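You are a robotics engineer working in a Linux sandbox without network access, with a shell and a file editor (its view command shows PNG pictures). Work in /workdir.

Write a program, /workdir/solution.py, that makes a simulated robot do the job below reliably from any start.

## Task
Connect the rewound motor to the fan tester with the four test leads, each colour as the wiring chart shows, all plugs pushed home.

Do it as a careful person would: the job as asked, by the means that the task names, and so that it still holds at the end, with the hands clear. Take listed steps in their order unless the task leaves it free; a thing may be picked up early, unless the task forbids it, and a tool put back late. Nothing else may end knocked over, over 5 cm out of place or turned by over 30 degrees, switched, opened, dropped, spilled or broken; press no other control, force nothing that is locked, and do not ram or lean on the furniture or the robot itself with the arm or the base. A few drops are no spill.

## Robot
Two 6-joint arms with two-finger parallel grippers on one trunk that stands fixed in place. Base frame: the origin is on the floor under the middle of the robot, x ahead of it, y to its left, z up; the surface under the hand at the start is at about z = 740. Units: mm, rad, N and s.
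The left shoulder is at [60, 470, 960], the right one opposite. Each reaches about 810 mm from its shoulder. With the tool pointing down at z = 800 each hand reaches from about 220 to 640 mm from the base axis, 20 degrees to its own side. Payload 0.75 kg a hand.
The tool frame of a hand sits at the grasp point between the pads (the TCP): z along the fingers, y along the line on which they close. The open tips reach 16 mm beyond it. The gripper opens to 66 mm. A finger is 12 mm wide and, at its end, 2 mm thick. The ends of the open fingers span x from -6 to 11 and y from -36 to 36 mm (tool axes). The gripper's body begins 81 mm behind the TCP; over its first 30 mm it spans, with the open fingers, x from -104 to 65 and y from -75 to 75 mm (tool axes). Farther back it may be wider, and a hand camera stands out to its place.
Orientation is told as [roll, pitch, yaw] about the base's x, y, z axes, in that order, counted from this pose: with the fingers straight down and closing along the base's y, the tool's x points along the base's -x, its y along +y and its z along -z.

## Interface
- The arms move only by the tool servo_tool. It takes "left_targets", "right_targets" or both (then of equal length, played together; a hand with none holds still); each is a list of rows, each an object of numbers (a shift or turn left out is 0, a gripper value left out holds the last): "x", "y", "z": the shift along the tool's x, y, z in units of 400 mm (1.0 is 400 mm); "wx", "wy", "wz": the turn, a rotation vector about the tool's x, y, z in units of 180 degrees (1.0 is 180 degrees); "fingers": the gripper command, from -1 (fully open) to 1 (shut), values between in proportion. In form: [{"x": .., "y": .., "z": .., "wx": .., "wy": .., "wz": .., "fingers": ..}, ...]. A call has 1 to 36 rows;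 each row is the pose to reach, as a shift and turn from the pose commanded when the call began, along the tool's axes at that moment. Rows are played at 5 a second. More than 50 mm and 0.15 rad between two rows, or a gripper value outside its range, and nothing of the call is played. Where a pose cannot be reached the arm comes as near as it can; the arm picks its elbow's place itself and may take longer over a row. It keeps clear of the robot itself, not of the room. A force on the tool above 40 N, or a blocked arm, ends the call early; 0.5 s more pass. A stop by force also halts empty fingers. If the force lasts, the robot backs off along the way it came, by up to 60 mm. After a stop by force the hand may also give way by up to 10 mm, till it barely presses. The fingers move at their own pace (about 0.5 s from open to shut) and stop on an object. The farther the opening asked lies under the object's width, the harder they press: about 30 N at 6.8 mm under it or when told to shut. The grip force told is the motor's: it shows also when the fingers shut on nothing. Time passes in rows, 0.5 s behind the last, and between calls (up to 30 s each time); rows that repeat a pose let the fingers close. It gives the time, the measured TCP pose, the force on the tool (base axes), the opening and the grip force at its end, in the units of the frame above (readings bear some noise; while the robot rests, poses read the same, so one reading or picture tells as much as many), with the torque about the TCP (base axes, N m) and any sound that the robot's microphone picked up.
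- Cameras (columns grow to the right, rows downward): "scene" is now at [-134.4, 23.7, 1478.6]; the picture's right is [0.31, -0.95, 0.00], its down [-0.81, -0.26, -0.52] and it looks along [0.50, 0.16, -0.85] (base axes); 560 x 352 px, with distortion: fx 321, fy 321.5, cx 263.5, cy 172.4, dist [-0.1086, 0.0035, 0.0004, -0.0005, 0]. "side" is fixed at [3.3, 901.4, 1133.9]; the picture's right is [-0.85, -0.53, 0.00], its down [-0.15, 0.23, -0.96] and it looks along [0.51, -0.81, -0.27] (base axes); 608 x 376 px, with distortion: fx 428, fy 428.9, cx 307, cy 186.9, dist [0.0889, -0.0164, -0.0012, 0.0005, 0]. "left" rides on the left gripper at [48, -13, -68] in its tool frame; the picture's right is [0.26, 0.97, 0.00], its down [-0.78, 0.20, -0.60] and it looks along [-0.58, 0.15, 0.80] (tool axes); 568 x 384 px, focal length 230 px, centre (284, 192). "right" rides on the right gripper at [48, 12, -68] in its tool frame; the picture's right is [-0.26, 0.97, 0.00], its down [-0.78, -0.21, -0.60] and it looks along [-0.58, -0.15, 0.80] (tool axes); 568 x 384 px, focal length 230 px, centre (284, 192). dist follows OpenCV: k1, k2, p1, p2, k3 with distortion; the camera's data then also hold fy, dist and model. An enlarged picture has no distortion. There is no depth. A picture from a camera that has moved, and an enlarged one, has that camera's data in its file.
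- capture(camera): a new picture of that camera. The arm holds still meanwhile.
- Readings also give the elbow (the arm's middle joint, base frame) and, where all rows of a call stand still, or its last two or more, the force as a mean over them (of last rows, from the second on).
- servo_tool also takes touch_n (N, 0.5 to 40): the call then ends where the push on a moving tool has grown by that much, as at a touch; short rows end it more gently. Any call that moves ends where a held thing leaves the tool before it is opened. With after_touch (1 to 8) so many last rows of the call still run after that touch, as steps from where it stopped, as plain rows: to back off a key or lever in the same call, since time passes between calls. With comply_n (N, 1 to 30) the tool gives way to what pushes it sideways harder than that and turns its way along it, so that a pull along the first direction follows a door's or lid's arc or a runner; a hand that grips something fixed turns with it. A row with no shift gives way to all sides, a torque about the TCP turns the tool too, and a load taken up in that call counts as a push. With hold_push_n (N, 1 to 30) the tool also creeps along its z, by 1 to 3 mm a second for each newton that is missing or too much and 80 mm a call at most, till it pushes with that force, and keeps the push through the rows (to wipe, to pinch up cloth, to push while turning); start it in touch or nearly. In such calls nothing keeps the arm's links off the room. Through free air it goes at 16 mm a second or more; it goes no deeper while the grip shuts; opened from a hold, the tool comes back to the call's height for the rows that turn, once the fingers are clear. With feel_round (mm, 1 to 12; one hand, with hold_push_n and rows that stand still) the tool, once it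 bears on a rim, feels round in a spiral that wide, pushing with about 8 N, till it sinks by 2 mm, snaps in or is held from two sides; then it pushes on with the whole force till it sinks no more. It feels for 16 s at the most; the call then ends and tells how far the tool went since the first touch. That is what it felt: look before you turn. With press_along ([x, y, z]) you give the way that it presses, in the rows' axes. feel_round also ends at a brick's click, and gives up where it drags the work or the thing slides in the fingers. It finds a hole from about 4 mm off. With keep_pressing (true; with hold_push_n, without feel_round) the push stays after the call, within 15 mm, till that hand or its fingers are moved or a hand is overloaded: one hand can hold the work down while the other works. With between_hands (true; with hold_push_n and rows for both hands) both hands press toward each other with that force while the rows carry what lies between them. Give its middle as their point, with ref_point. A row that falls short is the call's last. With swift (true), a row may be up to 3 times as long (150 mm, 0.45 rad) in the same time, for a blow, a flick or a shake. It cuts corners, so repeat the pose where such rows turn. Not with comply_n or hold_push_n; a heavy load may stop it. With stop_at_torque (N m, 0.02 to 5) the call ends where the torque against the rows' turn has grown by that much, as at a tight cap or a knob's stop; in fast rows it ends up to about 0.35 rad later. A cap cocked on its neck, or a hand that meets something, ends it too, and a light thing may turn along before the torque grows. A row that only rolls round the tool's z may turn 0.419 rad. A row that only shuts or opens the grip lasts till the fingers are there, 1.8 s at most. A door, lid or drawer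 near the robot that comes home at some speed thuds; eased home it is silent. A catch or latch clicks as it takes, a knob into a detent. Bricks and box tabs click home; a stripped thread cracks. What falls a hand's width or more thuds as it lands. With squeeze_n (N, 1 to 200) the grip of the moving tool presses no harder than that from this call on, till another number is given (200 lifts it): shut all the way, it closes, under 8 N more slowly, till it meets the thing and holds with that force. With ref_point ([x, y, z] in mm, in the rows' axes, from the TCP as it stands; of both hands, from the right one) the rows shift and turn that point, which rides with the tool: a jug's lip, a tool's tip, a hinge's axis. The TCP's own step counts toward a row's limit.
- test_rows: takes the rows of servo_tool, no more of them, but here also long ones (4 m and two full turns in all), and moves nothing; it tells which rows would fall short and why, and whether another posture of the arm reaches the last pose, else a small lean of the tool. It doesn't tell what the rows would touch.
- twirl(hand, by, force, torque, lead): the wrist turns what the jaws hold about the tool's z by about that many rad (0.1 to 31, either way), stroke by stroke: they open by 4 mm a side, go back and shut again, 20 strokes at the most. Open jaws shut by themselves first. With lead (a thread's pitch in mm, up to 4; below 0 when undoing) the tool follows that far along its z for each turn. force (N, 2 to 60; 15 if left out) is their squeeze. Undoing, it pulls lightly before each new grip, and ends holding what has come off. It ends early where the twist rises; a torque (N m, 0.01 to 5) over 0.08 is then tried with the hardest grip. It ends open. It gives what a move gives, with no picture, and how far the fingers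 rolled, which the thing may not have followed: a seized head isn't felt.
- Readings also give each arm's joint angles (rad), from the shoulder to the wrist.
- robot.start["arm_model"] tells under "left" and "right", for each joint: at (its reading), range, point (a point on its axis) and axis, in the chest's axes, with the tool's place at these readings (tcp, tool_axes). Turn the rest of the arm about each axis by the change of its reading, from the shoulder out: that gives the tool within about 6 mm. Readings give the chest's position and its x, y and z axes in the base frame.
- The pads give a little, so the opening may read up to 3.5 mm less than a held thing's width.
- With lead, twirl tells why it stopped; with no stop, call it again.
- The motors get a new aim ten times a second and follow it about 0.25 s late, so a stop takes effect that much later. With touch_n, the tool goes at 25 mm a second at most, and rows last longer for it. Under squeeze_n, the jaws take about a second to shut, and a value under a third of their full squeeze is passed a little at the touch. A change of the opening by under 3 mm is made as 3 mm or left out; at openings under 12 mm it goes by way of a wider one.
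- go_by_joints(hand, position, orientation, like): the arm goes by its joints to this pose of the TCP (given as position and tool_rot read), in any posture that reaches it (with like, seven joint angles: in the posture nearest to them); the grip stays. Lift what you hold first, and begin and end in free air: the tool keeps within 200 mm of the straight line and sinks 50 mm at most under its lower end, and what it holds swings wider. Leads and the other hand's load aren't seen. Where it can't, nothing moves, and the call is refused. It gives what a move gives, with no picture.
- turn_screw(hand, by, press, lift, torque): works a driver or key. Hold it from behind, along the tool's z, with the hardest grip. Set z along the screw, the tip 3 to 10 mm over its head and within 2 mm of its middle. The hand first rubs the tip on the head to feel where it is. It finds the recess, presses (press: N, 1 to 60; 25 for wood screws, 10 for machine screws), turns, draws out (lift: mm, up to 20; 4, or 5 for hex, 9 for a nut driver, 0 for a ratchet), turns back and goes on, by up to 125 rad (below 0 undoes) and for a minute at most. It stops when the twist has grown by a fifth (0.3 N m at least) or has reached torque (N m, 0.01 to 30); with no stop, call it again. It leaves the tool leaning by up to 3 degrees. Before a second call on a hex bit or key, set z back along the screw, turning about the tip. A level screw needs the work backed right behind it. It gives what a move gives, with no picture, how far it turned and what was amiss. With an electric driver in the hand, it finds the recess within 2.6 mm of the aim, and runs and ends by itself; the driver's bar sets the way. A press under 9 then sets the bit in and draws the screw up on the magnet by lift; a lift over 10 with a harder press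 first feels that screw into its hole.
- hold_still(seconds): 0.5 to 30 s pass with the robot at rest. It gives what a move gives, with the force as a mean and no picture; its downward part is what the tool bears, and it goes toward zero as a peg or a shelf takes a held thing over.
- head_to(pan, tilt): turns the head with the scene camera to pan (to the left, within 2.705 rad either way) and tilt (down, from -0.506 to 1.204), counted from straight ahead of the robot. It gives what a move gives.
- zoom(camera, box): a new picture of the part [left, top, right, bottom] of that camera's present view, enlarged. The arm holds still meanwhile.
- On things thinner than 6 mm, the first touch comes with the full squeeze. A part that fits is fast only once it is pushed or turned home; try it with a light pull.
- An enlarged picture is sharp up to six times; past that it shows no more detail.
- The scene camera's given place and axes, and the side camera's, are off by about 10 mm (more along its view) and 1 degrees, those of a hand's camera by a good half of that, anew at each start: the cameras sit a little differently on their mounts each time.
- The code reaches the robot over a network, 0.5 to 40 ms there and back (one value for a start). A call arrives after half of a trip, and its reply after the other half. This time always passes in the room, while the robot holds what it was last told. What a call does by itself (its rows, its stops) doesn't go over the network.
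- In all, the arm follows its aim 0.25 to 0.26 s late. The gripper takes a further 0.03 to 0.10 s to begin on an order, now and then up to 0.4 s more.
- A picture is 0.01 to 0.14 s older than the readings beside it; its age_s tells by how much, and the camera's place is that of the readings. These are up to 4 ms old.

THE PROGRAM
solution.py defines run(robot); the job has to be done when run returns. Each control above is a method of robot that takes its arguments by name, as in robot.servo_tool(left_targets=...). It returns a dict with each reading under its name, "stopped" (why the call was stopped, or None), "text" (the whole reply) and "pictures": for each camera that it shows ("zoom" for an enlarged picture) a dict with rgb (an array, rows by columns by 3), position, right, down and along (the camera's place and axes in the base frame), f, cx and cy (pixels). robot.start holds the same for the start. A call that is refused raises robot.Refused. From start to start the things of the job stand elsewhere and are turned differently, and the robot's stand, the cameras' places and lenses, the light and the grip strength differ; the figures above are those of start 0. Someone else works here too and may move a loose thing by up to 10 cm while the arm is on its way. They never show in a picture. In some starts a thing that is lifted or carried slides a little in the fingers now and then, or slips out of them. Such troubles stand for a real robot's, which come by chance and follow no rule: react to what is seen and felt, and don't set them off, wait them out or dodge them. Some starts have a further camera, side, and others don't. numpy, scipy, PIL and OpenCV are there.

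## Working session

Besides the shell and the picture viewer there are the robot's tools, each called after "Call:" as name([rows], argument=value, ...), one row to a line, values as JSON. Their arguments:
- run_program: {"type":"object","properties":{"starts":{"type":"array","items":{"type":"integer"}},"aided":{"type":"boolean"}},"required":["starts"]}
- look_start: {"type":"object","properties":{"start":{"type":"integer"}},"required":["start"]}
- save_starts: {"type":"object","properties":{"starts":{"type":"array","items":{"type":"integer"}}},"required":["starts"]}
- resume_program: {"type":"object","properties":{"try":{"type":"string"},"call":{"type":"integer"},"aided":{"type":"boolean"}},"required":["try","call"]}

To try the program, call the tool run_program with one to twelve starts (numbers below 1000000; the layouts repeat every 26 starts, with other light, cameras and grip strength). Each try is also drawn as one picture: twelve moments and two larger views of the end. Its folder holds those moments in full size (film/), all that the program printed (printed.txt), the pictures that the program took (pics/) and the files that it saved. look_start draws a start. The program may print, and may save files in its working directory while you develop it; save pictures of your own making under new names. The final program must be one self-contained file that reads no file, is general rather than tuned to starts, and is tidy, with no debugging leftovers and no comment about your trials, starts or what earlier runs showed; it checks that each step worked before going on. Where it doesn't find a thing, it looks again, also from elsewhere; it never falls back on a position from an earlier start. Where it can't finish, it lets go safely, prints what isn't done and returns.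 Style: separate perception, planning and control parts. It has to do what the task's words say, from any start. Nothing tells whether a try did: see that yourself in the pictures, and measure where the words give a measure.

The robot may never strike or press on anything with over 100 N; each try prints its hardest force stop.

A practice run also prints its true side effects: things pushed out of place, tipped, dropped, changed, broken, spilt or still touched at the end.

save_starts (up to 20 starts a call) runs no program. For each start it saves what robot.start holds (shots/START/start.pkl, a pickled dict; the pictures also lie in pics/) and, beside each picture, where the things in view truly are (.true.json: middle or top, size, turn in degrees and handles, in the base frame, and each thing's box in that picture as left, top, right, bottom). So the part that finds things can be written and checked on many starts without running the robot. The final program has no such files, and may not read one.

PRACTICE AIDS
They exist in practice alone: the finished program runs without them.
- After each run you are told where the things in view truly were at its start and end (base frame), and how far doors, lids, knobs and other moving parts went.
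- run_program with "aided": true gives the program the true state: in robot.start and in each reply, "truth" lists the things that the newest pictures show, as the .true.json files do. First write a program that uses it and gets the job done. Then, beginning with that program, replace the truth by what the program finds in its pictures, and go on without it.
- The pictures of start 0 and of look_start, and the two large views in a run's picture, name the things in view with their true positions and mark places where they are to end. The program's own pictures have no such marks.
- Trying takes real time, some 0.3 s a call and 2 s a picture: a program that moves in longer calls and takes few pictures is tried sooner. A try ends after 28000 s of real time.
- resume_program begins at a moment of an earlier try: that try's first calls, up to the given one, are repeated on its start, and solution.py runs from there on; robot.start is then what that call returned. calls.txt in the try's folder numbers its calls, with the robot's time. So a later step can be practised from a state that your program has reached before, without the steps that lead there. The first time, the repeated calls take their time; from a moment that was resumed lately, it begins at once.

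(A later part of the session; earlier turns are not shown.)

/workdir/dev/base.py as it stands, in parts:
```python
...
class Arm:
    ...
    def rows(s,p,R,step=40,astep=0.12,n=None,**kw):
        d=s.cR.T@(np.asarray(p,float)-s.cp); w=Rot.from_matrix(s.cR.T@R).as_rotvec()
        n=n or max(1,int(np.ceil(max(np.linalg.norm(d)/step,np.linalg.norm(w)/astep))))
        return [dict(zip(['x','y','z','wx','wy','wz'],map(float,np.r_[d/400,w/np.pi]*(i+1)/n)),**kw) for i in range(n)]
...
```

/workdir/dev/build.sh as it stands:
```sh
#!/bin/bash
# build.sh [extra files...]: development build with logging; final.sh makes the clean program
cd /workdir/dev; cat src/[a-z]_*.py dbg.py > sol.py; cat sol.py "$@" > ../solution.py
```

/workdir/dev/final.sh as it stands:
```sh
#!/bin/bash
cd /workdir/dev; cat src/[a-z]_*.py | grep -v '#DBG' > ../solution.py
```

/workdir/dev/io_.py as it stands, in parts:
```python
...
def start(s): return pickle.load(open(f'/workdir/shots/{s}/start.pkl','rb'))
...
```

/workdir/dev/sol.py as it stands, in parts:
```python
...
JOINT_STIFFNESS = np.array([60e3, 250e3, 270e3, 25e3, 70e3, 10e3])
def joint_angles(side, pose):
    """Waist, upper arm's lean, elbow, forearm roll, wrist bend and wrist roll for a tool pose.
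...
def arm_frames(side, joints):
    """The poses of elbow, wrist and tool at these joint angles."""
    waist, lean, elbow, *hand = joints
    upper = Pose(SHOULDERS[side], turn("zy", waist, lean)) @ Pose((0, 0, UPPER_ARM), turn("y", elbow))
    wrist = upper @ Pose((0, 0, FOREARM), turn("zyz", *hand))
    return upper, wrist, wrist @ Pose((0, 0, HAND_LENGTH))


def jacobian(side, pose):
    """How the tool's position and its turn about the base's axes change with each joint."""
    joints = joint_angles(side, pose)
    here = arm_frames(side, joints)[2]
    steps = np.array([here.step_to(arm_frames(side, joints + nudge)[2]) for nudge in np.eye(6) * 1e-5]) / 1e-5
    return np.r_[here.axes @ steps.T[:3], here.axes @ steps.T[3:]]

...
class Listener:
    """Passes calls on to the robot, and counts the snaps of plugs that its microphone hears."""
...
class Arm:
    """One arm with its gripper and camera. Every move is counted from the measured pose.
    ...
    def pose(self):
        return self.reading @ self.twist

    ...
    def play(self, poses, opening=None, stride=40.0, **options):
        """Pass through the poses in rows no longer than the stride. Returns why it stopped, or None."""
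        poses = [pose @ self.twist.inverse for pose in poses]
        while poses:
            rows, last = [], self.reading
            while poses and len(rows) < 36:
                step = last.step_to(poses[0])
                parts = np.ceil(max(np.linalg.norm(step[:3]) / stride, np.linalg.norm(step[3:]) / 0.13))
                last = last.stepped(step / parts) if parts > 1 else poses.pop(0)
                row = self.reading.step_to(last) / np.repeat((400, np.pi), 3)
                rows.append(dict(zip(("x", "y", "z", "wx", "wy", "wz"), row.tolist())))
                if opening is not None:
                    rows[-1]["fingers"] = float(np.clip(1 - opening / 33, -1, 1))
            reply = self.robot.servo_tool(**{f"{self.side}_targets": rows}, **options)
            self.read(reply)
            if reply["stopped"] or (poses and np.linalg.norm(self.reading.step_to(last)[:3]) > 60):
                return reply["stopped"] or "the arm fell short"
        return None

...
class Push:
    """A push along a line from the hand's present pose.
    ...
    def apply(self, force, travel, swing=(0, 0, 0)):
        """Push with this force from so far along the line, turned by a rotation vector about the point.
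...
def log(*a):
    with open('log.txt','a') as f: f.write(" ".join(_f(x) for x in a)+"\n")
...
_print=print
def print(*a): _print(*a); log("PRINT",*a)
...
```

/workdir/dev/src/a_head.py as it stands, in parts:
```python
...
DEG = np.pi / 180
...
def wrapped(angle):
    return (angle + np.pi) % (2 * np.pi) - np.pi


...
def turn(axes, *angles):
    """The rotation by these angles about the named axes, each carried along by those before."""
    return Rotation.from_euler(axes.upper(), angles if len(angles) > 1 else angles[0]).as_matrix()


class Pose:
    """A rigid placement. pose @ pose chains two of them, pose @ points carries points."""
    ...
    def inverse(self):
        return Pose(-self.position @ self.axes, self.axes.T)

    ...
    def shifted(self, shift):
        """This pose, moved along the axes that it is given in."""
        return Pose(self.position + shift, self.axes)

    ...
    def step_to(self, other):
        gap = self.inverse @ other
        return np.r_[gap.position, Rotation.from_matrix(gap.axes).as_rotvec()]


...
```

```bash
cd /workdir/runs; for d in 024*; do echo == $d; grep -h "CHOICE\|PUSH\|PRINT\|MISSED\|stopped\|inspect\|lay aside" $d/log.txt | cut -c1-150; tail -1 $d/calls.txt; done
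```

```text
== 024_start0
CHOICE yellow motor 2.10 (left 20.00 0.00 0.00) call 19
PUSH motor 3 left snap 1 F 6.50 tip [15.8 -1.3 -0.9]
CHOICE yellow tester 5.18 (left 25.00 20.00 0.00) call 64
PUSH tester 2 left snap 0 F 21.50 tip [19.4 -3.1  1.2]
PUSH tester 2 left snap 1 F 11.00 tip [16.8 -1.3 -0.5]
CHOICE red tester 3.58 (right 25.00 0.00 0.00) call 151
PUSH tester 3 right snap 0 F 6.50 tip [ 1.9  3.2 -1.5]
MISSED, bias [-0.5 -0.   1.1] [ 0.5 -0.8 -5. ]
PUSH tester 3 right snap 1 F 6.50 tip [14.6  1.4 -0.2]
CHOICE red motor 2.10 (left 20.00 0.00 0.00) call 215
   stopped: stopped in row 1 (left hand): the force on the tool passed its limit at 40 N (the readings are from after the  call 230
PRINT Setback: the fingers did not close on the red plug alone.
CHOICE red motor 2.45 (left 25.00 0.00 0.00) call 239
PUSH motor 0 left snap 0 F 14.00 tip [20.2  4.1 -1.1]
PUSH motor 0 left snap 0 F 12.50 tip [20.5  3.5 -1.5]
lay aside [370.  325.  746.5] 0.00
PRINT Setback: the motor's sockets are out of sight.
CHOICE red motor 2.10 (left 20.00 0.00 0.00) call 343
PUSH motor 0 left snap 0 F 11.00 tip [19.5  2.6 -1.7]
PUSH motor 0 left snap 0 F 11.00 tip [19.4  3.3 -1.5]
PUSH motor 0 left snap 0 F 12.50 tip [21.2  5.1 -0.8]
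lay aside [420.  325.  746.5] 0.00
PRINT Setback: the motor's sockets are out of sight.
CHOICE red motor 2.24 (left 20.00 5.00 0.00) call 476
PUSH motor 0 left snap 0 F 11.00 tip [20.   3.4 -1.3]
PUSH motor 0 left snap 0 F 11.00 tip [19.7  3.7 -1.2]
PUSH motor 0 left snap 0 F 11.00 tip [20.2  3.7 -1.3]
lay aside [395.  300.  746.5] 0.00
PRINT Setback: the motor's sockets are out of sight.
CHOICE red motor 2.17 (left 20.00 5.00 0.00) call 600
PUSH motor 0 left snap 0 F 11.00 tip [19.2  3.1 -1.4]
PUSH motor 0 left snap 0 F 9.50 tip [18.3  1.6 -1.3]
PUSH motor 0 left snap 0 F 12.50 tip [21.   4.1 -0.5]
lay aside [420.  275.  746.5] 0.00
PRINT Setback: the motor's sockets are out of sight.
CHOICE red motor 2.45 (left 25.00 0.00 0.00) call 719
PUSH motor 0 left snap 0 F 11.00 tip [18.1  2.4 -0.8]
PUSH motor 0 left snap 0 F 11.00 tip [20.8  4.4 -1.9]
PUSH motor 0 left snap 0 F 11.00 tip [19.9  2.7 -1.3]
PUSH motor 0 left snap 0 F 11.00 tip [20.3  3.5 -1. ]
lay aside [420.  350.  746.5] -45.00
   stopped: stopped in row 28 (left hand): the held thing left the tool; the commanded pose is now the measured one call 867
PRINT Setback: the left arm was stopped: stopped in row 28 (left hand): the held thing left the tool; the commanded pose is now the measured one.
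CHOICE blue motor 14.91 (left 25.00 -40.00 -15.00) call 873
PRINT Setback: the fingers did not close on the blue plug alone.
CHOICE black motor 2.10 (left 20.00 0.00 0.00) call 906
PRINT Setback: the black plug is not where it was seen.
PRINT Not done: the black lead is not plugged into the motor.
PRINT Not done: the black lead is not plugged into the tester.
PRINT Not done: the blue lead is not plugged into the motor.
PRINT Not done: the blue lead is not plugged into the tester.
PRINT Not done: the red lead is not plugged into the motor.
912 942.2 s servo_tool
== 024_start1
CHOICE red tester 2.48 (right 25.00 0.00 0.00) call 20
PUSH tester 3 right snap 1 F 6.50 tip [14.8  0.1 -1.2]
CHOICE red motor 2.16 (left 20.00 -5.00 0.00) call 68
PUSH motor 0 left snap 1 F 9.50 tip [16.6 -0.4 -1.6]
CHOICE blue motor 2.59 (left 20.00 -10.00 0.00) call 118
PUSH motor 2 left snap 1 F 8.00 tip [15.1 -0.4 -1. ]
CHOICE blue tester 2.67 (right 25.00 10.00 0.00) call 165
PUSH tester 1 right snap 1 F 14.00 tip [16.3 -0.6 -1.1]
CHOICE yellow motor 4.72 (left 20.00 0.00 0.00) call 212
PUSH motor 3 left snap 1 F 8.00 tip [14.5 -1.2 -1. ]
lay aside [370.   25.  746.5] 0.00
   stopped: stopped in row 14 (left hand): the arm was blocked (hand on something outside); the commanded pose is now the  call 268
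PRINT Setback: the left arm was stopped: stopped in row 14 (left hand): the arm was blocked (hand on something outside); the commanded pose is now the
CHOICE yellow tester 5.87 (left 30.00 -10.00 0.00) call 275
   stopped: stopped in row 1 (left hand): the arm was blocked; the commanded pose is now the measured one call 315
PUSH tester 2 left snap 0 F 6.50 tip [ 3.4 -2.5 -1.9]
   stopped: stopped in row 1 (left hand): the arm was blocked; the commanded pose is now the measured one call 367
   stopped: stopped in row 1 (left hand): the arm was blocked; the commanded pose is now the measured one call 392
   stopped: stopped in row 1 (left hand): the force on the tool passed its limit at 40 N (the readings are from after the  call 419
   stopped: stopped in row 1 (left hand): the force on the tool passed its limit at 40 N (the readings are from after the  call 441
lay aside [ 320.  -125.   746.5] -45.00
PRINT Setback: the yellow plug did not go home.
CHOICE yellow tester 6.96 (left 30.00 0.00 0.00) call 464
PUSH tester 2 left snap 1 F 9.50 tip [13.1 -0.5 -0.5]
CHOICE black tester 2.42 (right 25.00 0.00 0.00) call 527
PRINT Setback: the black plug is not where it was seen.
CHOICE black tester 2.91 (right 20.00 0.00 0.00) call 537
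PRINT Setback: the black plug is not where it was seen.
CHOICE black motor 2.10 (left 20.00 0.00 0.00) call 547
PUSH motor 1 left snap 1 F 14.00 tip [15.7 -0.  -1. ]
CHOICE black tester 2.42 (right 25.00 0.00 0.00) call 611
PRINT Setback: the fingers did not get astride the black plug.
CHOICE black tester 2.74 (left 25.00 -5.00 0.00) call 649
lay aside [370.   75.  746.5] 0.00
PRINT Setback: the tester's sockets are not where they were seen.
CHOICE black tester 2.91 (right 25.00 -10.00 0.00) call 692
PRINT Setback: the black plug is not where it was seen.
CHOICE black tester 3.72 (right 20.00 -10.00 0.00) call 702
PRINT Setback: the black plug is not where it was seen.
PRINT Not done: the black lead is not plugged into the tester.
708 953.7 s servo_tool
== 024_start3
CHOICE black tester 10.86 (right 30.00 30.00 15.00) call 19
PUSH tester 0 right snap 0 F 6.50 tip [-0.3  5.7 -3.4]
   stopped: stopped in row 2 (right hand): the held thing left the tool; the commanded pose is now the measured one call 63
PRINT Setback: the black plug does not sit well in the fingers.
CHOICE red tester 2.42 (right 25.00 0.00 0.00) call 73
PUSH tester 3 right snap 1 F 11.00 tip [17.4 -0.7 -1.3]
CHOICE red motor 2.10 (left 20.00 0.00 0.00) call 128
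PUSH motor 0 left snap 1 F 12.50 tip [20.3  2.4 -0.7]
CHOICE blue tester 3.89 (right 25.00 15.00 0.00) call 189
PUSH tester 1 right snap 1 F 8.00 tip [16.5  0.5 -1. ]
CHOICE blue motor 4.63 (left 20.00 -20.00 -15.00) call 239
PUSH motor 2 left snap 1 F 8.00 tip [15.9 -0.4 -0. ]
CHOICE yellow motor 2.10 (left 20.00 0.00 0.00) call 282
PUSH motor 3 left snap 1 F 8.00 tip [17.2 -0.6 -1.7]
CHOICE yellow tester 2.45 (right 25.00 0.00 0.00) call 329
PUSH tester 2 right snap 0 F 6.50 tip [ 1.6  4.9 -1.7]
MISSED, bias [-0.9  0.1  1.2] [ 0.9  1.5 -6.2]
PUSH tester 2 right snap 1 F 8.00 tip [13.7  0.7 -0.6]
CHOICE black motor 2.10 (left 20.00 0.00 0.00) call 404
PUSH motor 1 left snap 1 F 12.50 tip [16.8 -0.  -1. ]
PRINT Setback: no loose plug was found within reach.
PRINT Setback: no loose plug was found within reach.
PRINT Setback: no loose plug was found within reach.
PRINT Setback: no loose plug was found within reach.
PRINT Setback: no loose plug was found within reach.
PRINT Setback: no loose plug was found within reach.
PRINT Setback: no loose plug was found within reach.
PRINT Not done: the black lead is not plugged into the tester.
650 986.2 s zoom
```

```bash
cd /workdir/runs; cat > ../dev/pushes.py <<'E'
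import sys,re,glob
for d in sorted(sum((glob.glob(f'/workdir/runs/{a}*') for a in sys.argv[1:]),[])):
    print('==',d.split('/')[-1]); row=[]; held=''; 
    for l in open(d+'/log.txt'):
        n=[float(x) for x in re.findall(r'-?\d+\.?\d*',l)]
        if l.startswith('CHOICE'): name=' '.join(l.split()[1:3]+[l.split()[4][1:]])
        if l.startswith('insertion'): name+=' roll%.0f'%n[-1] if n else ''
        if l.startswith('held'): held='pitch%.0f'%n[10]
        if l.startswith('  tip'): last=n
        if l.startswith('entered'): row=['(%.1f %.1f)->(%.1f %.1f %.1f)'%(last[1],last[2],*n[:3])]
        if l.startswith('  press'): row.append('%.1f'%n[1]); end=n[2:4]
        if l.startswith('PUSH') or ('stopped' in l and 'PRINT' not in l and len(row)>1):
            print(name,held,*row,end,'SNAP' if 'snap 1' in l else l[:45].strip() if 'stopped' in l else 'no'); row=[]
E
python3 ../dev/pushes.py 024; grep -h RESULT 024*/log.txt | cut -c1-90
```

```text
== 024_start0
yellow motor left roll0 pitch-2 (0.5 0.1)->(6.9 -0.8 -0.8) 8.3 9.8 11.7 15.8 [-1.3, -0.9] SNAP
yellow tester left roll-15 pitch16 (-0.4 -0.9)->(5.9 -2.2 -4.6) 6.4 6.4 6.9 7.1 7.1 7.9 8.0 8.1 8.2 8.3 8.9 10.4 12.4 19.4 [-3.1, 1.2] no
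yellow tester left roll-15 pitch8 (-0.1 -0.2)->(9.1 -1.1 -0.6) 10.1 10.6 10.5 11.0 12.3 14.2 16.8 [-1.3, -0.5] SNAP
red tester right roll25 pitch4 (-0.3 0.3)->(1.7 2.3 -1.4) 1.7 1.8 1.8 1.9 [3.2, -1.5] no
red tester right roll25 pitch2 (0.0 0.1)->(4.9 1.0 -0.9) 8.5 9.3 10.1 14.6 [1.4, -0.2] SNAP
red motor left roll5 pitch3 (-0.6 0.0)->(7.1 -0.6 -1.4) 7.5 8.8 10.2 10.7 11.3 11.8 12.1 14.6 20.2 [4.1, -1.1] no
red motor left roll5 pitch1 (-0.2 0.1)->(5.7 -0.6 -1.4) 7.4 8.9 9.7 9.9 10.3 11.6 11.6 20.5 [3.5, -1.5] no
red motor left roll0 pitch4 (0.1 -0.2)->(8.0 -1.0 -1.2) 8.8 9.8 11.4 12.2 12.7 14.4 19.5 [2.6, -1.7] no
red motor left roll0 pitch2 (0.7 0.6)->(7.0 -0.3 -1.3) 8.5 10.2 11.0 11.7 12.8 16.5 19.4 [3.3, -1.5] no
red motor left roll0 pitch-1 (-0.6 -0.6)->(5.1 -0.5 -0.6) 7.0 7.2 7.3 7.7 8.8 11.5 16.2 21.2 [5.1, -0.8] no
red motor left roll0 pitch0 (0.9 0.2)->(7.7 -0.5 -1.8) 8.9 9.8 10.3 11.3 11.7 15.5 20.0 [3.4, -1.3] no
red motor left roll0 pitch-10 (-0.1 -0.5)->(6.9 -0.2 -0.9) 7.7 9.5 10.5 10.8 12.1 17.0 19.7 [3.7, -1.2] no
red motor left roll0 pitch-13 (0.1 0.2)->(6.4 -0.3 -1.7) 6.8 8.1 10.0 10.6 10.9 14.5 20.2 [3.7, -1.3] no
red motor left roll0 pitch-1 (-0.2 0.3)->(6.7 -0.7 -1.3) 7.1 8.0 9.9 10.9 11.6 14.3 19.2 [3.1, -1.4] no
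red motor left roll0 pitch-4 (-0.0 0.6)->(6.2 -0.8 -1.2) 7.4 9.0 10.1 10.7 13.4 18.3 [1.6, -1.3] no
red motor left roll0 pitch-8 (0.7 0.6)->(6.9 -1.0 -0.0) 7.3 7.6 7.9 8.4 9.2 13.2 17.5 21.0 [4.1, -0.5] no
red motor left roll0 pitch3 (0.4 0.5)->(6.8 -1.0 -1.3) 7.6 9.0 10.4 11.2 11.8 12.4 18.1 [2.4, -0.8] no
red motor left roll0 pitch-5 (0.1 -0.9)->(7.1 -0.4 -1.4) 7.6 8.5 9.0 10.7 12.2 17.3 20.8 [4.4, -1.9] no
red motor left roll0 pitch-8 (-0.0 0.4)->(6.7 -0.7 -1.5) 8.6 9.7 10.6 11.1 11.8 14.0 19.9 [2.7, -1.3] no
red motor left roll0 pitch-11 (-0.1 0.7)->(5.7 -0.8 -1.5) 6.1 8.5 10.2 10.6 12.8 16.8 20.3 [3.5, -1.0] no
== 024_start1
red tester right roll0 pitch8 (0.2 0.7)->(3.7 0.9 -1.1) 7.9 10.8 11.6 14.8 [0.1, -1.2] SNAP
red motor left roll0 pitch1 (-0.8 0.0)->(6.8 -0.5 -1.2) 7.8 9.3 11.6 12.3 14.2 16.6 [-0.4, -1.6] SNAP
blue motor left roll-5 pitch1 (-0.2 -0.2)->(5.4 -0.4 -0.7) 8.1 9.4 11.1 11.6 15.1 [-0.4, -1.0] SNAP
blue tester right roll0 pitch6 (-0.2 0.7)->(5.1 0.3 -0.8) 5.9 7.9 9.7 10.2 10.9 11.4 11.7 13.6 16.3 [-0.6, -1.1] SNAP
yellow motor left roll-25 pitch-1 (0.4 0.7)->(5.9 -1.7 -0.7) 7.5 9.3 10.0 11.5 14.5 [-1.2, -1.0] SNAP
yellow tester left roll-20 pitch6 (-0.6 0.4)->(4.4 -1.3 -0.6) 5.2 6.0 9.2 10.1 10.9 11.3 11.7 13.1 [-2.5, -1.2] stopped: stopped in row 1 (left hand): the
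yellow tester left roll-20 pitch3 (0.5 -0.1)->(2.2 -2.3 -1.7) 2.2 2.3 2.3 3.4 [-2.5, -1.9] no
yellow tester left roll-20 pitch2 (0.4 -0.1)->(2.3 -1.8 -1.7) 2.3 2.6 3.0 9.2 11.2 12.3 13.7 [-4.6, -3.0] stopped: stopped in row 1 (left hand): the
yellow tester left roll-20 pitch-2 (0.5 0.4)->(4.3 -1.3 -0.8) 6.2 8.1 8.6 9.0 10.1 11.2 13.7 [-1.7, -1.1] stopped: stopped in row 1 (left hand): the
yellow tester left roll-20 pitch-6 (0.2 0.9)->(4.6 -1.4 -0.6) 7.3 7.9 7.9 8.3 10.6 [-4.3, -1.2] stopped: stopped in row 1 (left hand): the
yellow tester left roll-20 pitch-7 (0.1 -0.5)->(2.0 -1.6 -1.2) 2.1 2.4 5.3 [-2.3, -5.6] stopped: stopped in row 1 (left hand): the
yellow tester left roll-20 pitch16 (-1.3 3.9)->(7.8 -0.9 -0.1) 8.4 9.0 9.7 10.2 11.3 13.1 [-0.5, -0.5] SNAP
black motor left roll0 pitch-0 (-0.1 -0.8)->(4.7 -0.1 -0.5) 6.0 6.5 8.7 9.5 10.4 10.9 12.5 13.6 15.7 [-0.0, -1.0] SNAP
== 024_start3
black tester right roll20 pitch-3 (4.3 3.4)->(-0.4 4.7 -2.7) -0.4 -0.4 -0.4 -0.3 [5.7, -3.4] no
red tester right roll0 pitch4 (0.3 -0.1)->(6.2 -0.1 -1.4) 7.6 9.8 10.5 11.7 12.2 12.4 17.4 [-0.7, -1.3] SNAP
red motor left roll0 pitch4 (-0.2 0.1)->(7.2 -0.2 -0.9) 8.0 10.4 10.8 12.2 13.0 13.3 15.6 20.3 [2.4, -0.7] SNAP
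blue tester right roll10 pitch6 (0.4 0.1)->(3.9 1.0 -1.3) 3.9 3.9 4.0 10.6 16.5 [0.5, -1.0] SNAP
blue motor left roll0 pitch1 (-0.3 0.1)->(6.6 -0.5 -0.3) 9.4 10.6 11.4 13.3 15.9 [-0.4, -0.0] SNAP
yellow motor left roll0 pitch1 (0.7 0.3)->(3.5 -1.2 -1.9) 3.6 3.8 10.3 13.5 17.2 [-0.6, -1.7] SNAP
yellow tester right roll5 pitch6 (0.1 -0.6)->(1.6 4.3 -1.4) 1.5 1.5 1.6 1.6 [4.9, -1.7] no
yellow tester right roll5 pitch6 (0.0 0.2)->(6.0 0.4 -0.6) 8.3 9.2 10.2 10.8 13.7 [0.7, -0.6] SNAP
black motor left roll0 pitch0 (0.7 0.3)->(5.7 -0.5 -0.7) 8.4 10.0 10.4 11.4 11.9 12.5 13.8 16.8 [-0.0, -1.0] SNAP
RESULT yellow motor tip [16.3 -0.  -0.9] ((yellow [533. 215. 788.] 142.00) (yellow [486. -
RESULT yellow tester tip [16.1 -0.4 -0.5] ((yellow [533. 215. 788.] 103.00) (yellow [548. 
RESULT red tester tip [14.3  0.8 -0.2] ((red te [415. 384. 746.] -7.00) (red te [538. -18.
RESULT red tester tip [15.4  0.4 -0.5] ((red te [381. 276. 746.] -6.00) (red te [ 453. -11
RESULT red motor tip [16.3 -0.1 -1. ] ((red te [457. 249. 788.] 130.00) (red te [ 453. -11
RESULT blue motor tip [14.6 -0.  -0.2] ((blue t [481. 160. 788.] -69.00) (blue t [ 469. -3
RESULT blue tester tip [15.5  0.  -0.2] ((blue t [481. 160. 788.] -71.00) (blue t [456. -2
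RESULT yellow tester tip [13.8 -0.1  0.1] ((yellow [463. -89. 788.] -83.00) (yellow [ 333.
RESULT black motor tip [15.5  0.2 -0.6] ((black  [469. 205. 788.] 101.00) (black  [330.  6
RESULT red tester tip [16.2  0.4 -0.9] ((red te [356. 277. 746.] -28.00) (red te [ 539. -1
RESULT red motor tip [16.2  0.  -0.8] ((red te [505. 233. 788.] 139.00) (red te [ 539. -13
RESULT blue tester tip [15.6  0.6 -0.4] ((blue t [503. 350. 746.] -15.00) (blue t [551. -4
RESULT blue motor tip [15.1 -0.  -0.2] ((blue t [514. 142. 788.] 124.00) (blue t [551. -42
RESULT yellow motor tip [15.8  0.1 -0.6] ((yellow [519.  96. 788.] 109.00) (yellow [ 345. 
RESULT yellow tester tip [14.1  0.6 -0.2] ((yellow [519.  96. 788.] 79.00) (yellow [544. -
RESULT black motor tip [15.6  0.2 -0.5] ((black  [510. 187. 789.] 173.00) (black  [548.  1
```

```bash
cd /workdir/runs/024_start0; sed -n 240,300p calls.txt | awk '{printf "%s:%s:%s ",$1,$2,substr($4,1,1)}'; echo; awk '/call 239/{f=1} f' log.txt | head -60 | grep -v "d[0-9][0-9][0-9]_" | cut -c1-130; grep "^panel" log.txt
```

```text
240:292.1:s 241:294.4:s 242:294.4:z 243:294.5:z 244:296.1:s 245:296.8:s 246:296.8:z 247:297.7:s 248:298.4:s 249:298.4:z 250:299.2:s 251:300.8:s 252:300.9:z 253:302.6:s 254:304.3:s 255:304.3:z 256:304.3:z 257:309.8:s 258:309.8:z 259:312.0:s 260:312.7:s 261:312.7:z 262:312.7:z 263:314.3:s 264:315.8:s 265:317.3:s 266:318.8:s 267:318.8:z 268:318.8:z 269:321.0:s 270:321.7:s 271:322.4:s 272:323.1:s 273:323.9:s 274:324.6:s 275:325.3:s 276:326.0:s 277:326.7:s 278:327.4:s 279:328.2:s 280:328.2:z 281:328.2:z 282:329.0:s 283:329.7:s 284:330.6:s 285:331.3:s 286:332.0:s 287:332.8:s 288:333.4:s 289:334.2:s 290:334.9:s 291:335.6:s 292:336.3:s 293:337.0:s 294:337.7:s 295:338.6:s 296:339.3:s 297:339.3:z 298:339.4:z 299:341.1:s 300:342.6:s 
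CHOICE red motor 2.45 (left 25.00 0.00 0.00) call 239
sight ((1.30 [-12.5  -2.    0. ] 2.50))
refit [415.  394.8 746.1] [85.5  1.9 -0.4] 0.96 163
refit [414.1 391.  747.2] [85.6  2.1 -0.6] 0.96 165
refit [413.7 389.7 747.5] [85.7  2.7 -1.2] 0.92 137
refit [412.9 394.1 745.7] [83.7  1.7 -2.7] 0.77 98
astride -3.95 0.54 3.43 [-2.9  1.2  4.7]
width 12.00 [-5.1  1.6  4.1]
held [-6.2  0.1  3.1][-0.  -1.4 -0. ] abs [-2.   0.1 -0.3][-0.   3.6 -0. ] 0.98 58
track motor 0.81 [0. 0. 0.][0. 0. 0.]
insertion 3.02 5.00
lookout 0.92 [-14.5 -13.6   1.9][ 0.3 -0.5 -0.3] 0.95 194
twist [0. 0. 0.][ 0.9 -0.1  2.4]
held [-0.1 -0.1  0. ][-0. -0.  0.] abs [-2.2  0.  -0.2][-0.   3.6  0. ] 0.87 53
measure [-1.6 -0.2 -0. ][-0.2 -0.  -0.1] 0.99 152
  tip [-15.7   1.1  -1.5]
  edge [-6.2 -3.4 -1.5] [0.1 0.  0.2]
  edge [-5.1  0.4  1.5] [ 0.2 -0.1 -0.2]
  edge [-4.9  0.6 -1.1] [-0.3  0.   0.3]
  edge [-4.5 -0.9  0.1] [ 0.3 -0.1 -0.2]
held [ 0.4  0.  -0.2][ 0.  -0.3  0. ] abs [-1.8  0.1 -0.4][-0.   3.3  0.1] 0.87 52
measure [-0.  -0.   0.3][-0.  -0.1 -0. ] 0.99 155
  tip [-4.6 -0.6  0. ]
entered? [ 7.1 -0.6 -1.4] [-11.8   4.2   4.5]
  press 2.00 [ 7.5 -0.7 -1.4] [-9.9  3.   4.9]
  press 3.50 [ 8.8 -0.8 -1.2] [-11.    2.2   2.3]
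  press 5.00 [10.2 -0.9 -1.2] [-14.5   4.4   2.9]
  press 6.50 [10.7 -0.8 -1.2] [-16.6   3.2   2.4]
  press 8.00 [11.3 -0.9 -1.4] [-20.8   4.9   2. ]
  press 9.50 [11.8 -0.9 -1.5] [-17.8   2.4   3. ]
  press 11.00 [12.1 -1.  -1.7] [-23.7   4.9   2.6]
  press 12.50 [14.6  0.6 -1.3] [-18.4   3.8  -0.9]
  press 14.00 [20.2  4.1 -1.1] [-17.7   3.9  -0.7]
PUSH motor 0 left snap 0 F 14.00 tip [20.2  4.1 -1.1]
  slack [20.4  4.6 -1.1] [-8.6  5.9  2. ]
held [ 0.2  0.1 -0.2][ 0. -0.  0.] abs [-1.6  0.2 -0.6][-0.   3.3  0.1] 0.92 54
measure [ 4.1  5.2 -0.1][ 0.6  0.  -1.3] 0.91 127
  tip [14.6 -0.1 -1.6]
  pull 0.00 [15.  -0.1 -2. ] [ 3.4 -0.8  4.1]
  pull 1.50 [15.   0.1 -1.9] [2.4 2.  4. ]
  pull 3.00 [14.9  0.2 -1.9] [8.3 0.4 3.7]
  pull 4.50 [14.9  0.1 -1.8] [10.2 -0.2  3.2]
  pull 6.00 [14.8  0.2 -1.8] [9.7 0.6 1.7]
  pull 7.50 [14.8  0.2 -1.8] [16.2 -0.5  2.2]
  pull 9.00 [14.4  0.2 -1.8] [15.9 -1.1  0.5]
  pull 10.50 [13.1  0.1 -1.9] [15.5 -0.2  0.8]
  pull 12.00 [12.5 -0.2 -1.9] [20.  -1.1  1.8]
  pull 13.50 [11.7 -0.2 -1.9] [18.1  1.2  4.6]
  pull 15.00 [10.  -0.5 -2.2] [19.8 -0.1  2.8]
  pull 16.50 [ 5.2 -1.  -2.8] [14.7  0.6  6.4]
  pull 18.00 [-25.3 -22.7 -14.9] [ 1.7 -2.4  0.9]
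held [-2.2 -0.2  1.8][ 0.  -1.1  0. ] abs [-3.7  0.   1.3][-0.   2.1  0.1] 0.76 47
panel tester 0.98 [587.2  63.7 788.5] -12.18
panel motor 0.99 [555.1 303.9 788.5] 9.87
```

View /workdir/runs/024_start0/film.png

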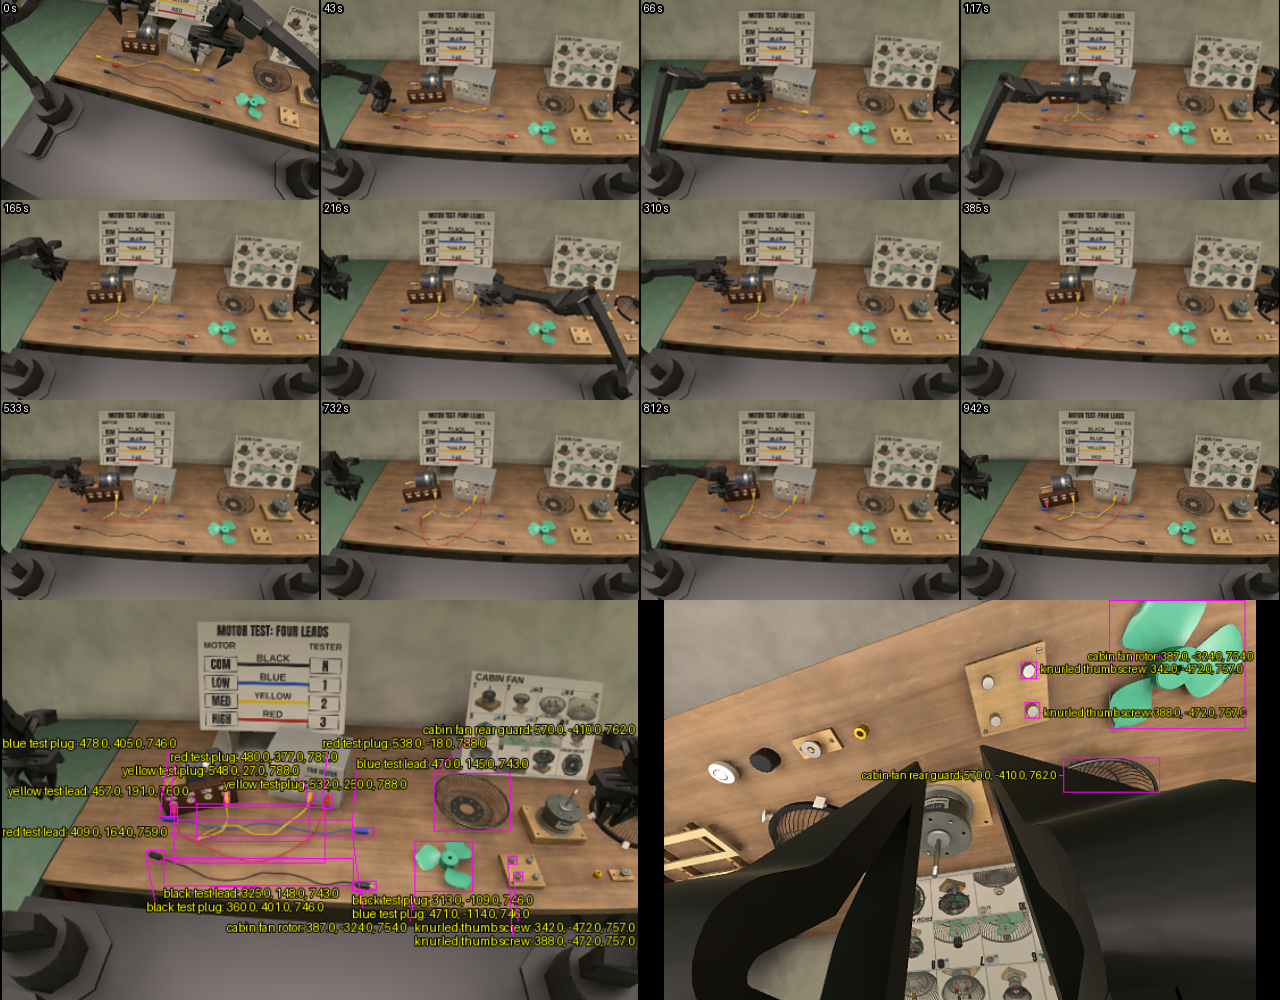

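```bash
cd /workdir/dev; cat > ehead.py <<'E'

def things(r):
    t=r['truth']; return t['things'] if isinstance(t,dict) else t
class Bare(Arm):
    def __init__(s,robot,side):
        s.robot,s.side,s.twist=Listener(robot),side,Pose(); s.read(robot.start)
    def read(s,r): Arm.read(s,r); s.reply=r
class Exp:
    def __init__(s,robot,side,col,head,inst,depth):
        s.robot,s.col,s.inst=robot,col,inst; s.a=a=Bare(robot,side); s.A=turn('z',head*DEG); s.n=s.A[:,0]; s.p0=a.pose; s.d0=depth
        s.pt=a.pose.inverse@(a.pose@(0,0,13)+29*s.n)
    def off(s): return (s.a.pose@s.pt-s.p0@s.pt)@s.A+(s.d0,0,0)
    def show(s,tag):
        a=s.a; _print(tag,s.off(),Rotation.from_matrix(a.pose.axes@s.p0.axes.T).as_rotvec()@s.A/DEG,'F',np.round(a.force@s.A),a.robot.snaps,(a.reply['stopped'] or '')[30:60])
    def tr(s):
        T=things(s.robot.capture(camera='scene'))+things(s.robot.capture(camera=s.a.side))
        _print({(*t['centre'],t['yaw'] if t['name']==s.inst else t['tilt']) for t in T if t['name']==s.inst or t['name']==s.col+' test plug' and t['centre'][2]>770})
E
cat > e7.py <<'E'
def run(robot):
    e=Exp(robot,'left','red',9.87,'rewound motor',-6.2); a=e.a; e.tr()
    push=Push(a,e.n,a.pose@e.pt)
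    for t in (2,4,6,8): push.apply(0,t); e.show(f'pos{t}')
    for F in np.arange(1.5,22,1.5):
        st=push.apply(F,max(8,min(push.travel,20.2))); e.show(F)
        if st or a.robot.snaps or e.off()[0]>17: break
    e.tr()
E
./build.sh ehead.py e7.py
```

```text
(no output)
```

Call:
resume_program(try="024_start0", call=268, aided=true)

```text
start 0: the program ran to its end; ended at 330 s after 19 calls; force stops 1, the hardest at 40 N; side effects: tl red lead a is still touched; picture: runs/025_start0/film.png
truly, at the start (base frame, mm): yellow test lead middle [472.0, 235.0, 743.0]; yellow test plug middle [443.0, 498.0, 746.0], turned -48.0 degrees; yellow test plug middle [505.0, -28.0, 746.0], turned -42.0 degrees; black test lead middle [337.0, 149.0, 743.0]; black test plug middle [362.0, 409.0, 746.0], turned -102.0 degrees; black test plug middle [313.0, -109.0, 746.0], turned -33.0 degrees; red test lead middle [381.0, 112.0, 743.0]; red test plug middle [415.0, 383.0, 746.0], turned -129.0 degrees; red test plug middle [351.0, -158.0, 746.0], turned -26.0 degrees; blue test lead middle [478.0, 146.0, 743.0]; blue test plug middle [476.0, 406.0, 746.0], turned 172.0 degrees; blue test plug middle [471.0, -114.0, 746.0], turned 7.0 degrees; rewound motor middle [608.0, 296.0, 805.0], turned -82.0 degrees; cabin fan rotor middle [387.0, -324.0, 754.0], turned -50.0 degrees; fan tester middle [626.0, 34.0, 815.0], turned -104.0 degrees
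truly, at the end (base frame, mm): yellow test lead middle [455.0, 185.0, 764.0]; yellow test plug middle [534.0, 226.0, 788.0], turned 92.0 degrees; yellow test plug middle [548.0, 27.0, 788.0], turned -101.0 degrees; black test lead middle [337.0, 149.0, 743.0]; black test plug middle [362.0, 409.0, 746.0], turned -100.0 degrees; black test plug middle [313.0, -109.0, 746.0], turned -34.0 degrees; red test lead middle [425.0, 173.0, 758.0]; red test plug middle [520.0, 362.0, 788.0], turned 103.0 degrees; red test plug middle [538.0, -18.0, 788.0], turned -103.0 degrees; blue test lead middle [474.0, 146.0, 743.0]; blue test plug middle [475.0, 406.0, 746.0], turned -100.0 degrees; blue test plug middle [471.0, -114.0, 746.0], turned 12.0 degrees; rewound motor middle [615.0, 301.0, 805.0], turned -86.0 degrees; knurled thumb screw middle [342.0, -472.0, 757.0], turned -90.0 degrees; knurled thumb screw middle [388.0, -472.0, 757.0], turned -90.0 degrees; cabin fan rotor middle [387.0, -324.0, 754.0], turned -50.0 degrees
{(608.0, 296.0, 805.0, -82.0), (493.0, 347.0, 789.0, 90), (538.0, -18.0, 788.0, 90)}
pos2 [-4.4  1.  -0.6] [0.1 0.  0.1] F [-6.  4.  1.] 0 
pos4 [-3.1  0.3 -0.1] [-0.   0.  -0.1] F [-6.  4.  2.] 0 
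pos6 [-0.6  0.4  0.4] [0.1 0.  0. ] F [-5.  3.  2.] 0 
pos8 [1.3 0.4 0. ] [0.1 0.  0. ] F [-6.  3.  3.] 0 
1.5 [1.5 0.7 0.4] [0.3 0.  0. ] F [-6.  3.  1.] 0 
3.0 [1.6 0.6 0.3] [ 0.4  0.1 -0. ] F [-7.  1.  0.] 0 
4.5 [1.7 0.5 0.3] [ 0.4  0.1 -0. ] F [-10.   4.   0.] 0 
6.0 [1.8 0.5 0.1] [ 0.5  0.  -0.1] F [-10.   3.   2.] 0 
7.5 [ 2.2  0.5 -0.1] [ 0.6 -0.2 -0.1] F [-8. -1. -2.] 0 
9.0 [ 3.8  0.4 -0.6] [ 0.8 -0.3 -0.9] F [-9.  1. -3.] 0 
10.5 [ 5.6  0.1 -0.7] [ 0.8 -0.2 -1.2] F [-13.   1.  -2.] 0 
12.0 [ 8.5  0.1 -0.7] [ 0.7 -0.3 -1.2] F [-11.   0.  -2.] 0 
13.5 [10.1  0.2 -0.9] [ 0.8 -0.1 -1.3] F [-21.   5.  -1.] 0 
15.0 [15.7  3.8 -0.4] [ 0.8 -0.4 -0.9] F [-12.   2.  -6.] 0 
16.5 [22.6  8.2 -0.1] [ 1.4 -0.7 -1.3] F [-14.   2.  -4.] 0 
{(615.0, 301.0, 805.0, -86.0), (614.0, 301.0, 805.0, -86.0), (538.0, -18.0, 788.0, 90), (520.0, 362.0, 788.0, 89)}
```

```bash
cd /workdir/dev; cat > e7.py <<'E'
def run(robot):
    e=Exp(robot,'left','red',9.87,'rewound motor',-6.2); a=e.a
    push=Push(a,e.n,a.pose@e.pt); push.start=push.start.shifted((0,0,-1.0))
    for t in (2,4,6,8,10): push.apply(0,t); e.show(f'pos{t}')
    for F in (1.5,3): push.apply(F,max(10,push.travel)); e.show(F)
    for F in (12,0,16,0):
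        st=push.apply(F,20.2 if F else push.travel); e.show(F); e.tr()
        if st or a.robot.snaps: break
E
./build.sh ehead.py e7.py
```

```text
(no output)
```

Call:
resume_program(try="024_start0", call=268, aided=true)

```text
start 0: the program ran to its end; ended at 327 s after 19 calls; force stops 0; side effects: tl red lead a is still touched; picture: runs/026_start0/film.png
truly, at the start (base frame, mm): yellow test lead middle [472.0, 235.0, 743.0]; yellow test plug middle [443.0, 498.0, 746.0], turned -48.0 degrees; yellow test plug middle [505.0, -28.0, 746.0], turned -42.0 degrees; black test lead middle [337.0, 149.0, 743.0]; black test plug middle [362.0, 409.0, 746.0], turned -102.0 degrees; black test plug middle [313.0, -109.0, 746.0], turned -33.0 degrees; red test lead middle [381.0, 112.0, 743.0]; red test plug middle [415.0, 383.0, 746.0], turned -129.0 degrees; red test plug middle [351.0, -158.0, 746.0], turned -26.0 degrees; blue test lead middle [478.0, 146.0, 743.0]; blue test plug middle [476.0, 406.0, 746.0], turned 172.0 degrees; blue test plug middle [471.0, -114.0, 746.0], turned 7.0 degrees; rewound motor middle [608.0, 296.0, 805.0], turned -82.0 degrees; cabin fan rotor middle [387.0, -324.0, 754.0], turned -50.0 degrees; fan tester middle [626.0, 34.0, 815.0], turned -104.0 degrees
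truly, at the end (base frame, mm): yellow test lead middle [455.0, 183.0, 764.0]; yellow test plug middle [533.0, 222.0, 788.0], turned 94.0 degrees; yellow test plug middle [548.0, 27.0, 788.0], turned -101.0 degrees; black test lead middle [337.0, 149.0, 743.0]; black test plug middle [362.0, 409.0, 746.0], turned -100.0 degrees; black test plug middle [313.0, -109.0, 746.0], turned -34.0 degrees; red test lead middle [422.0, 170.0, 758.0]; red test plug middle [518.0, 358.0, 788.0], turned 104.0 degrees; red test plug middle [538.0, -18.0, 788.0], turned -102.0 degrees; blue test lead middle [474.0, 146.0, 743.0]; blue test plug middle [475.0, 406.0, 746.0], turned -100.0 degrees; blue test plug middle [471.0, -114.0, 746.0], turned 12.0 degrees; rewound motor middle [612.0, 299.0, 805.0], turned -84.0 degrees; knurled thumb screw middle [342.0, -472.0, 757.0], turned -90.0 degrees; knurled thumb screw middle [388.0, -472.0, 757.0], turned -90.0 degrees; fan tester middle [629.0, 33.0, 815.0], turned -102.0 degrees
pos2 [-4.7  0.3 -1.7] [0.1 0.1 0.1] F [-5.  2.  2.] 0 
pos4 [-3.1  0.8 -1. ] [-0.   0.1  0.1] F [-6.  4.  2.] 0 
pos6 [-0.1  0.5 -1.4] [-0.   0.1  0. ] F [-6.  3.  2.] 0 
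pos8 [ 1.3  0.4 -0.6] [-0.   0.1  0. ] F [-5.  3.  2.] 0 
pos10 [ 2.8  0.1 -0.8] [-0.   0.1  0. ] F [-7.  4.  2.] 0 
1.5 [ 3.2  0.3 -0.8] [0.4 0.1 0. ] F [-7.  3.  2.] 0 
3 [ 3.8  0.4 -1. ] [ 0.4  0.1 -0. ] F [-5.  1.  0.] 0 
12 [11.1 -0.3 -1.2] [ 0.8  0.1 -0.9] F [-25.   7.   4.] 0 
{(608.0, 296.0, 805.0, -82.0), (510.0, 351.0, 788.0, 90), (538.0, -18.0, 788.0, 90)}
0 [11.8  0.2 -1.1] [0.4 0.  0. ] F [-1. -1.  5.] 0 
{(608.0, 296.0, 805.0, -82.0), (510.0, 351.0, 788.0, 90), (538.0, -18.0, 788.0, 90)}
16 [18.8  4.4 -0.7] [ 1.1 -0.9 -1.2] F [-15.   1.  -3.] 0 
{(611.0, 298.0, 805.0, -84.0), (517.0, 357.0, 788.0, 90), (538.0, -18.0, 788.0, 90), (611.0, 299.0, 805.0, -84.0), (517.0, 358.0, 788.0, 90)}
0 [20.4  5.8 -0.4] [ 1.5  0.  -0.4] F [-10.   7.   6.] 0 
{(518.0, 358.0, 788.0, 89), (612.0, 299.0, 805.0, -84.0), (538.0, -18.0, 788.0, 90)}
```

```bash
cd /workdir/dev; cat > e7.py <<'E'
def run(robot):
    e=Exp(robot,'left','red',9.87,'rewound motor',-6.2); a=e.a
    push=Push(a,e.n,a.pose@e.pt+6.2*e.n); push.start=push.start.shifted((0,0,-1.0))
    for t in (2,4,6,8,10): push.apply(0,t)
    for F in (3,6,9,11): push.apply(F,max(10,push.travel)); e.show(F)
    for sw in [(0,0,1.5),(0,0,3),(0,0,1),(0,2,1),(0,-2,1),(0,0,1),(5,0,1),(-5,0,1),(5,0,1),(-5,0,1),(5,0,1),(-5,0,1),(0,0,1)]:
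        st=push.apply(11,min(push.travel,20.2),e.A@np.array(sw)*DEG); e.show(sw)
        if st or a.robot.snaps or e.off()[0]>18: break
    e.tr()
E
./build.sh ehead.py e7.py
```

```text
(no output)
```

Call:
resume_program(try="024_start0", call=268, aided=true)

```text
start 0: the program ran to its end; ended at 336 s after 24 calls; force stops 0; side effects: tl red lead a is still touched; picture: runs/027_start0/film.png
truly, at the start (base frame, mm): yellow test lead middle [472.0, 235.0, 743.0]; yellow test plug middle [443.0, 498.0, 746.0], turned -48.0 degrees; yellow test plug middle [505.0, -28.0, 746.0], turned -42.0 degrees; black test lead middle [337.0, 149.0, 743.0]; black test plug middle [362.0, 409.0, 746.0], turned -102.0 degrees; black test plug middle [313.0, -109.0, 746.0], turned -33.0 degrees; red test lead middle [381.0, 112.0, 743.0]; red test plug middle [415.0, 383.0, 746.0], turned -129.0 degrees; red test plug middle [351.0, -158.0, 746.0], turned -26.0 degrees; blue test lead middle [478.0, 146.0, 743.0]; blue test plug middle [476.0, 406.0, 746.0], turned 172.0 degrees; blue test plug middle [471.0, -114.0, 746.0], turned 7.0 degrees; rewound motor middle [608.0, 296.0, 805.0], turned -82.0 degrees; cabin fan rotor middle [387.0, -324.0, 754.0], turned -50.0 degrees; fan tester middle [626.0, 34.0, 815.0], turned -104.0 degrees
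truly, at the end (base frame, mm): yellow test lead middle [455.0, 182.0, 764.0]; yellow test plug middle [534.0, 220.0, 788.0], turned 94.0 degrees; yellow test plug middle [548.0, 27.0, 788.0], turned -101.0 degrees; black test lead middle [337.0, 149.0, 743.0]; black test plug middle [362.0, 409.0, 746.0], turned -100.0 degrees; black test plug middle [313.0, -109.0, 746.0], turned -34.0 degrees; red test lead middle [421.0, 168.0, 758.0]; red test plug middle [517.0, 356.0, 788.0], turned 88.0 degrees; red test plug middle [538.0, -18.0, 788.0], turned -103.0 degrees; blue test lead middle [474.0, 146.0, 743.0]; blue test plug middle [475.0, 406.0, 746.0], turned -100.0 degrees; blue test plug middle [471.0, -114.0, 746.0], turned 12.0 degrees; rewound motor middle [611.0, 298.0, 805.0], turned -84.0 degrees; knurled thumb screw middle [342.0, -472.0, 757.0], turned -90.0 degrees; knurled thumb screw middle [388.0, -472.0, 757.0], turned -90.0 degrees; fan tester middle [629.0, 33.0, 815.0], turned -102.0 degrees
3 [ 4.2  0.2 -0.7] [ 0.5  0.  -0.1] F [-8.  2.  2.] 0 
6 [ 4.7  0.3 -1. ] [ 0.6 -0.1 -0.4] F [-8.  0.  1.] 0 
9 [ 6.4  0.  -0.7] [ 0.9 -0.3 -1. ] F [-11.   1.   0.] 0 
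11 [ 7.8  0.1 -0.8] [ 0.8 -0.4 -1.2] F [-14.   2.  -1.] 0 
(0, 0, 1.5) [ 9.3 -0.1 -0.9] [ 0.7 -0.3 -0.1] F [-19.   4.  -0.] 0 
(0, 0, 3) [ 9.8  0.4 -1.1] [ 0.8 -0.2  1.6] F [-19.   3.   3.] 0 
(0, 0, 1) [12.2  0.8 -1. ] [ 1.1 -0.4  0.5] F [-17.   1.   6.] 0 
(0, 2, 1) [12.2  1.  -1.6] [ 1.5  2.  -0.2] F [-22.   6.   1.] 0 
(0, -2, 1) [16.4  2.6 -0.8] [ 1.  -2.3  0.7] F [-17.   1.  11.] 0 
(0, 0, 1) [15.9  2.2 -0.8] [ 1.2 -0.3 -0.2] F [-20.   5.   3.] 0 
(5, 0, 1) [16.5  2.6 -0.4] [ 5.5 -0.1  0.1] F [-20.   5.   3.] 0 
(-5, 0, 1) [16.9  2.3 -2.3] [-2.8 -0.  -0.4] F [-14.   1.   8.] 0 
(5, 0, 1) [17.3  2.6 -0.9] [ 5.3 -0.6  0.4] F [-13.   3.  -4.] 0 
(-5, 0, 1) [17.2  2.4 -2.4] [-2.8 -0.6 -0.4] F [-13.  -1.   4.] 0 
(5, 0, 1) [17.7  2.8 -0.7] [ 5.2 -0.7  0.3] F [-14.   3.  -5.] 0 
(-5, 0, 1) [17.7  2.5 -2. ] [-2.3 -0.7 -0.2] F [-14.  -1.   5.] 0 
(0, 0, 1) [19.2  4.3 -0.8] [ 0.7 -1.2  0.4] F [-11.   4.  -8.] 0 
{(517.0, 356.0, 788.0, 91), (611.0, 298.0, 805.0, -84.0), (538.0, -18.0, 788.0, 90)}
```

```bash
cd /workdir/dev; cat >> ehead.py <<'E'
def thrust(push,steps,**opt):
    arm=push.arm; pivot=Pose(push.start@push.point); poses=[]; here=joint_angles(arm.side,arm.reading); rows=[]
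    for force,travel in steps:
        place=push.start.shifted(travel*push.direction)
        wrench=force*np.r_[push.direction,np.cross(arm.reading.axes@push.point,push.direction)]
        aim=joint_angles(arm.side,place)+jacobian(arm.side,arm.reading).T@wrench/JOINT_STIFFNESS
        st=arm.reading.step_to(arm_frames(arm.side,here+wrapped(aim-push.aim))[2]); _print('   row',st[:3],st[3:]/DEG)
        rows.append(dict(zip(("x","y","z","wx","wy","wz"),(st/np.repeat((400,np.pi),3)).tolist())))
    push.aim=aim; r=arm.robot.servo_tool(**{arm.side+'_targets':rows},**opt); arm.read(r); return r['stopped']
E
cat > e7.py <<'E'
def run(robot):
    e=Exp(robot,'left','red',9.87,'rewound motor',-6.2); a=e.a
    push=Push(a,e.n,a.pose@e.pt+6.2*e.n); push.start=push.start.shifted((0,0,-1.0))
    for t in (2,4,6,8,10): push.apply(0,t)
    e.show('in')
    for F in (20,30):
        st=thrust(push,[(F,22),(0,20.2),(0,20.2)],swift=True); e.show(F); e.tr()
        if st or a.robot.snaps: break
E
./build.sh ehead.py e7.py
```

```text
(no output)
```

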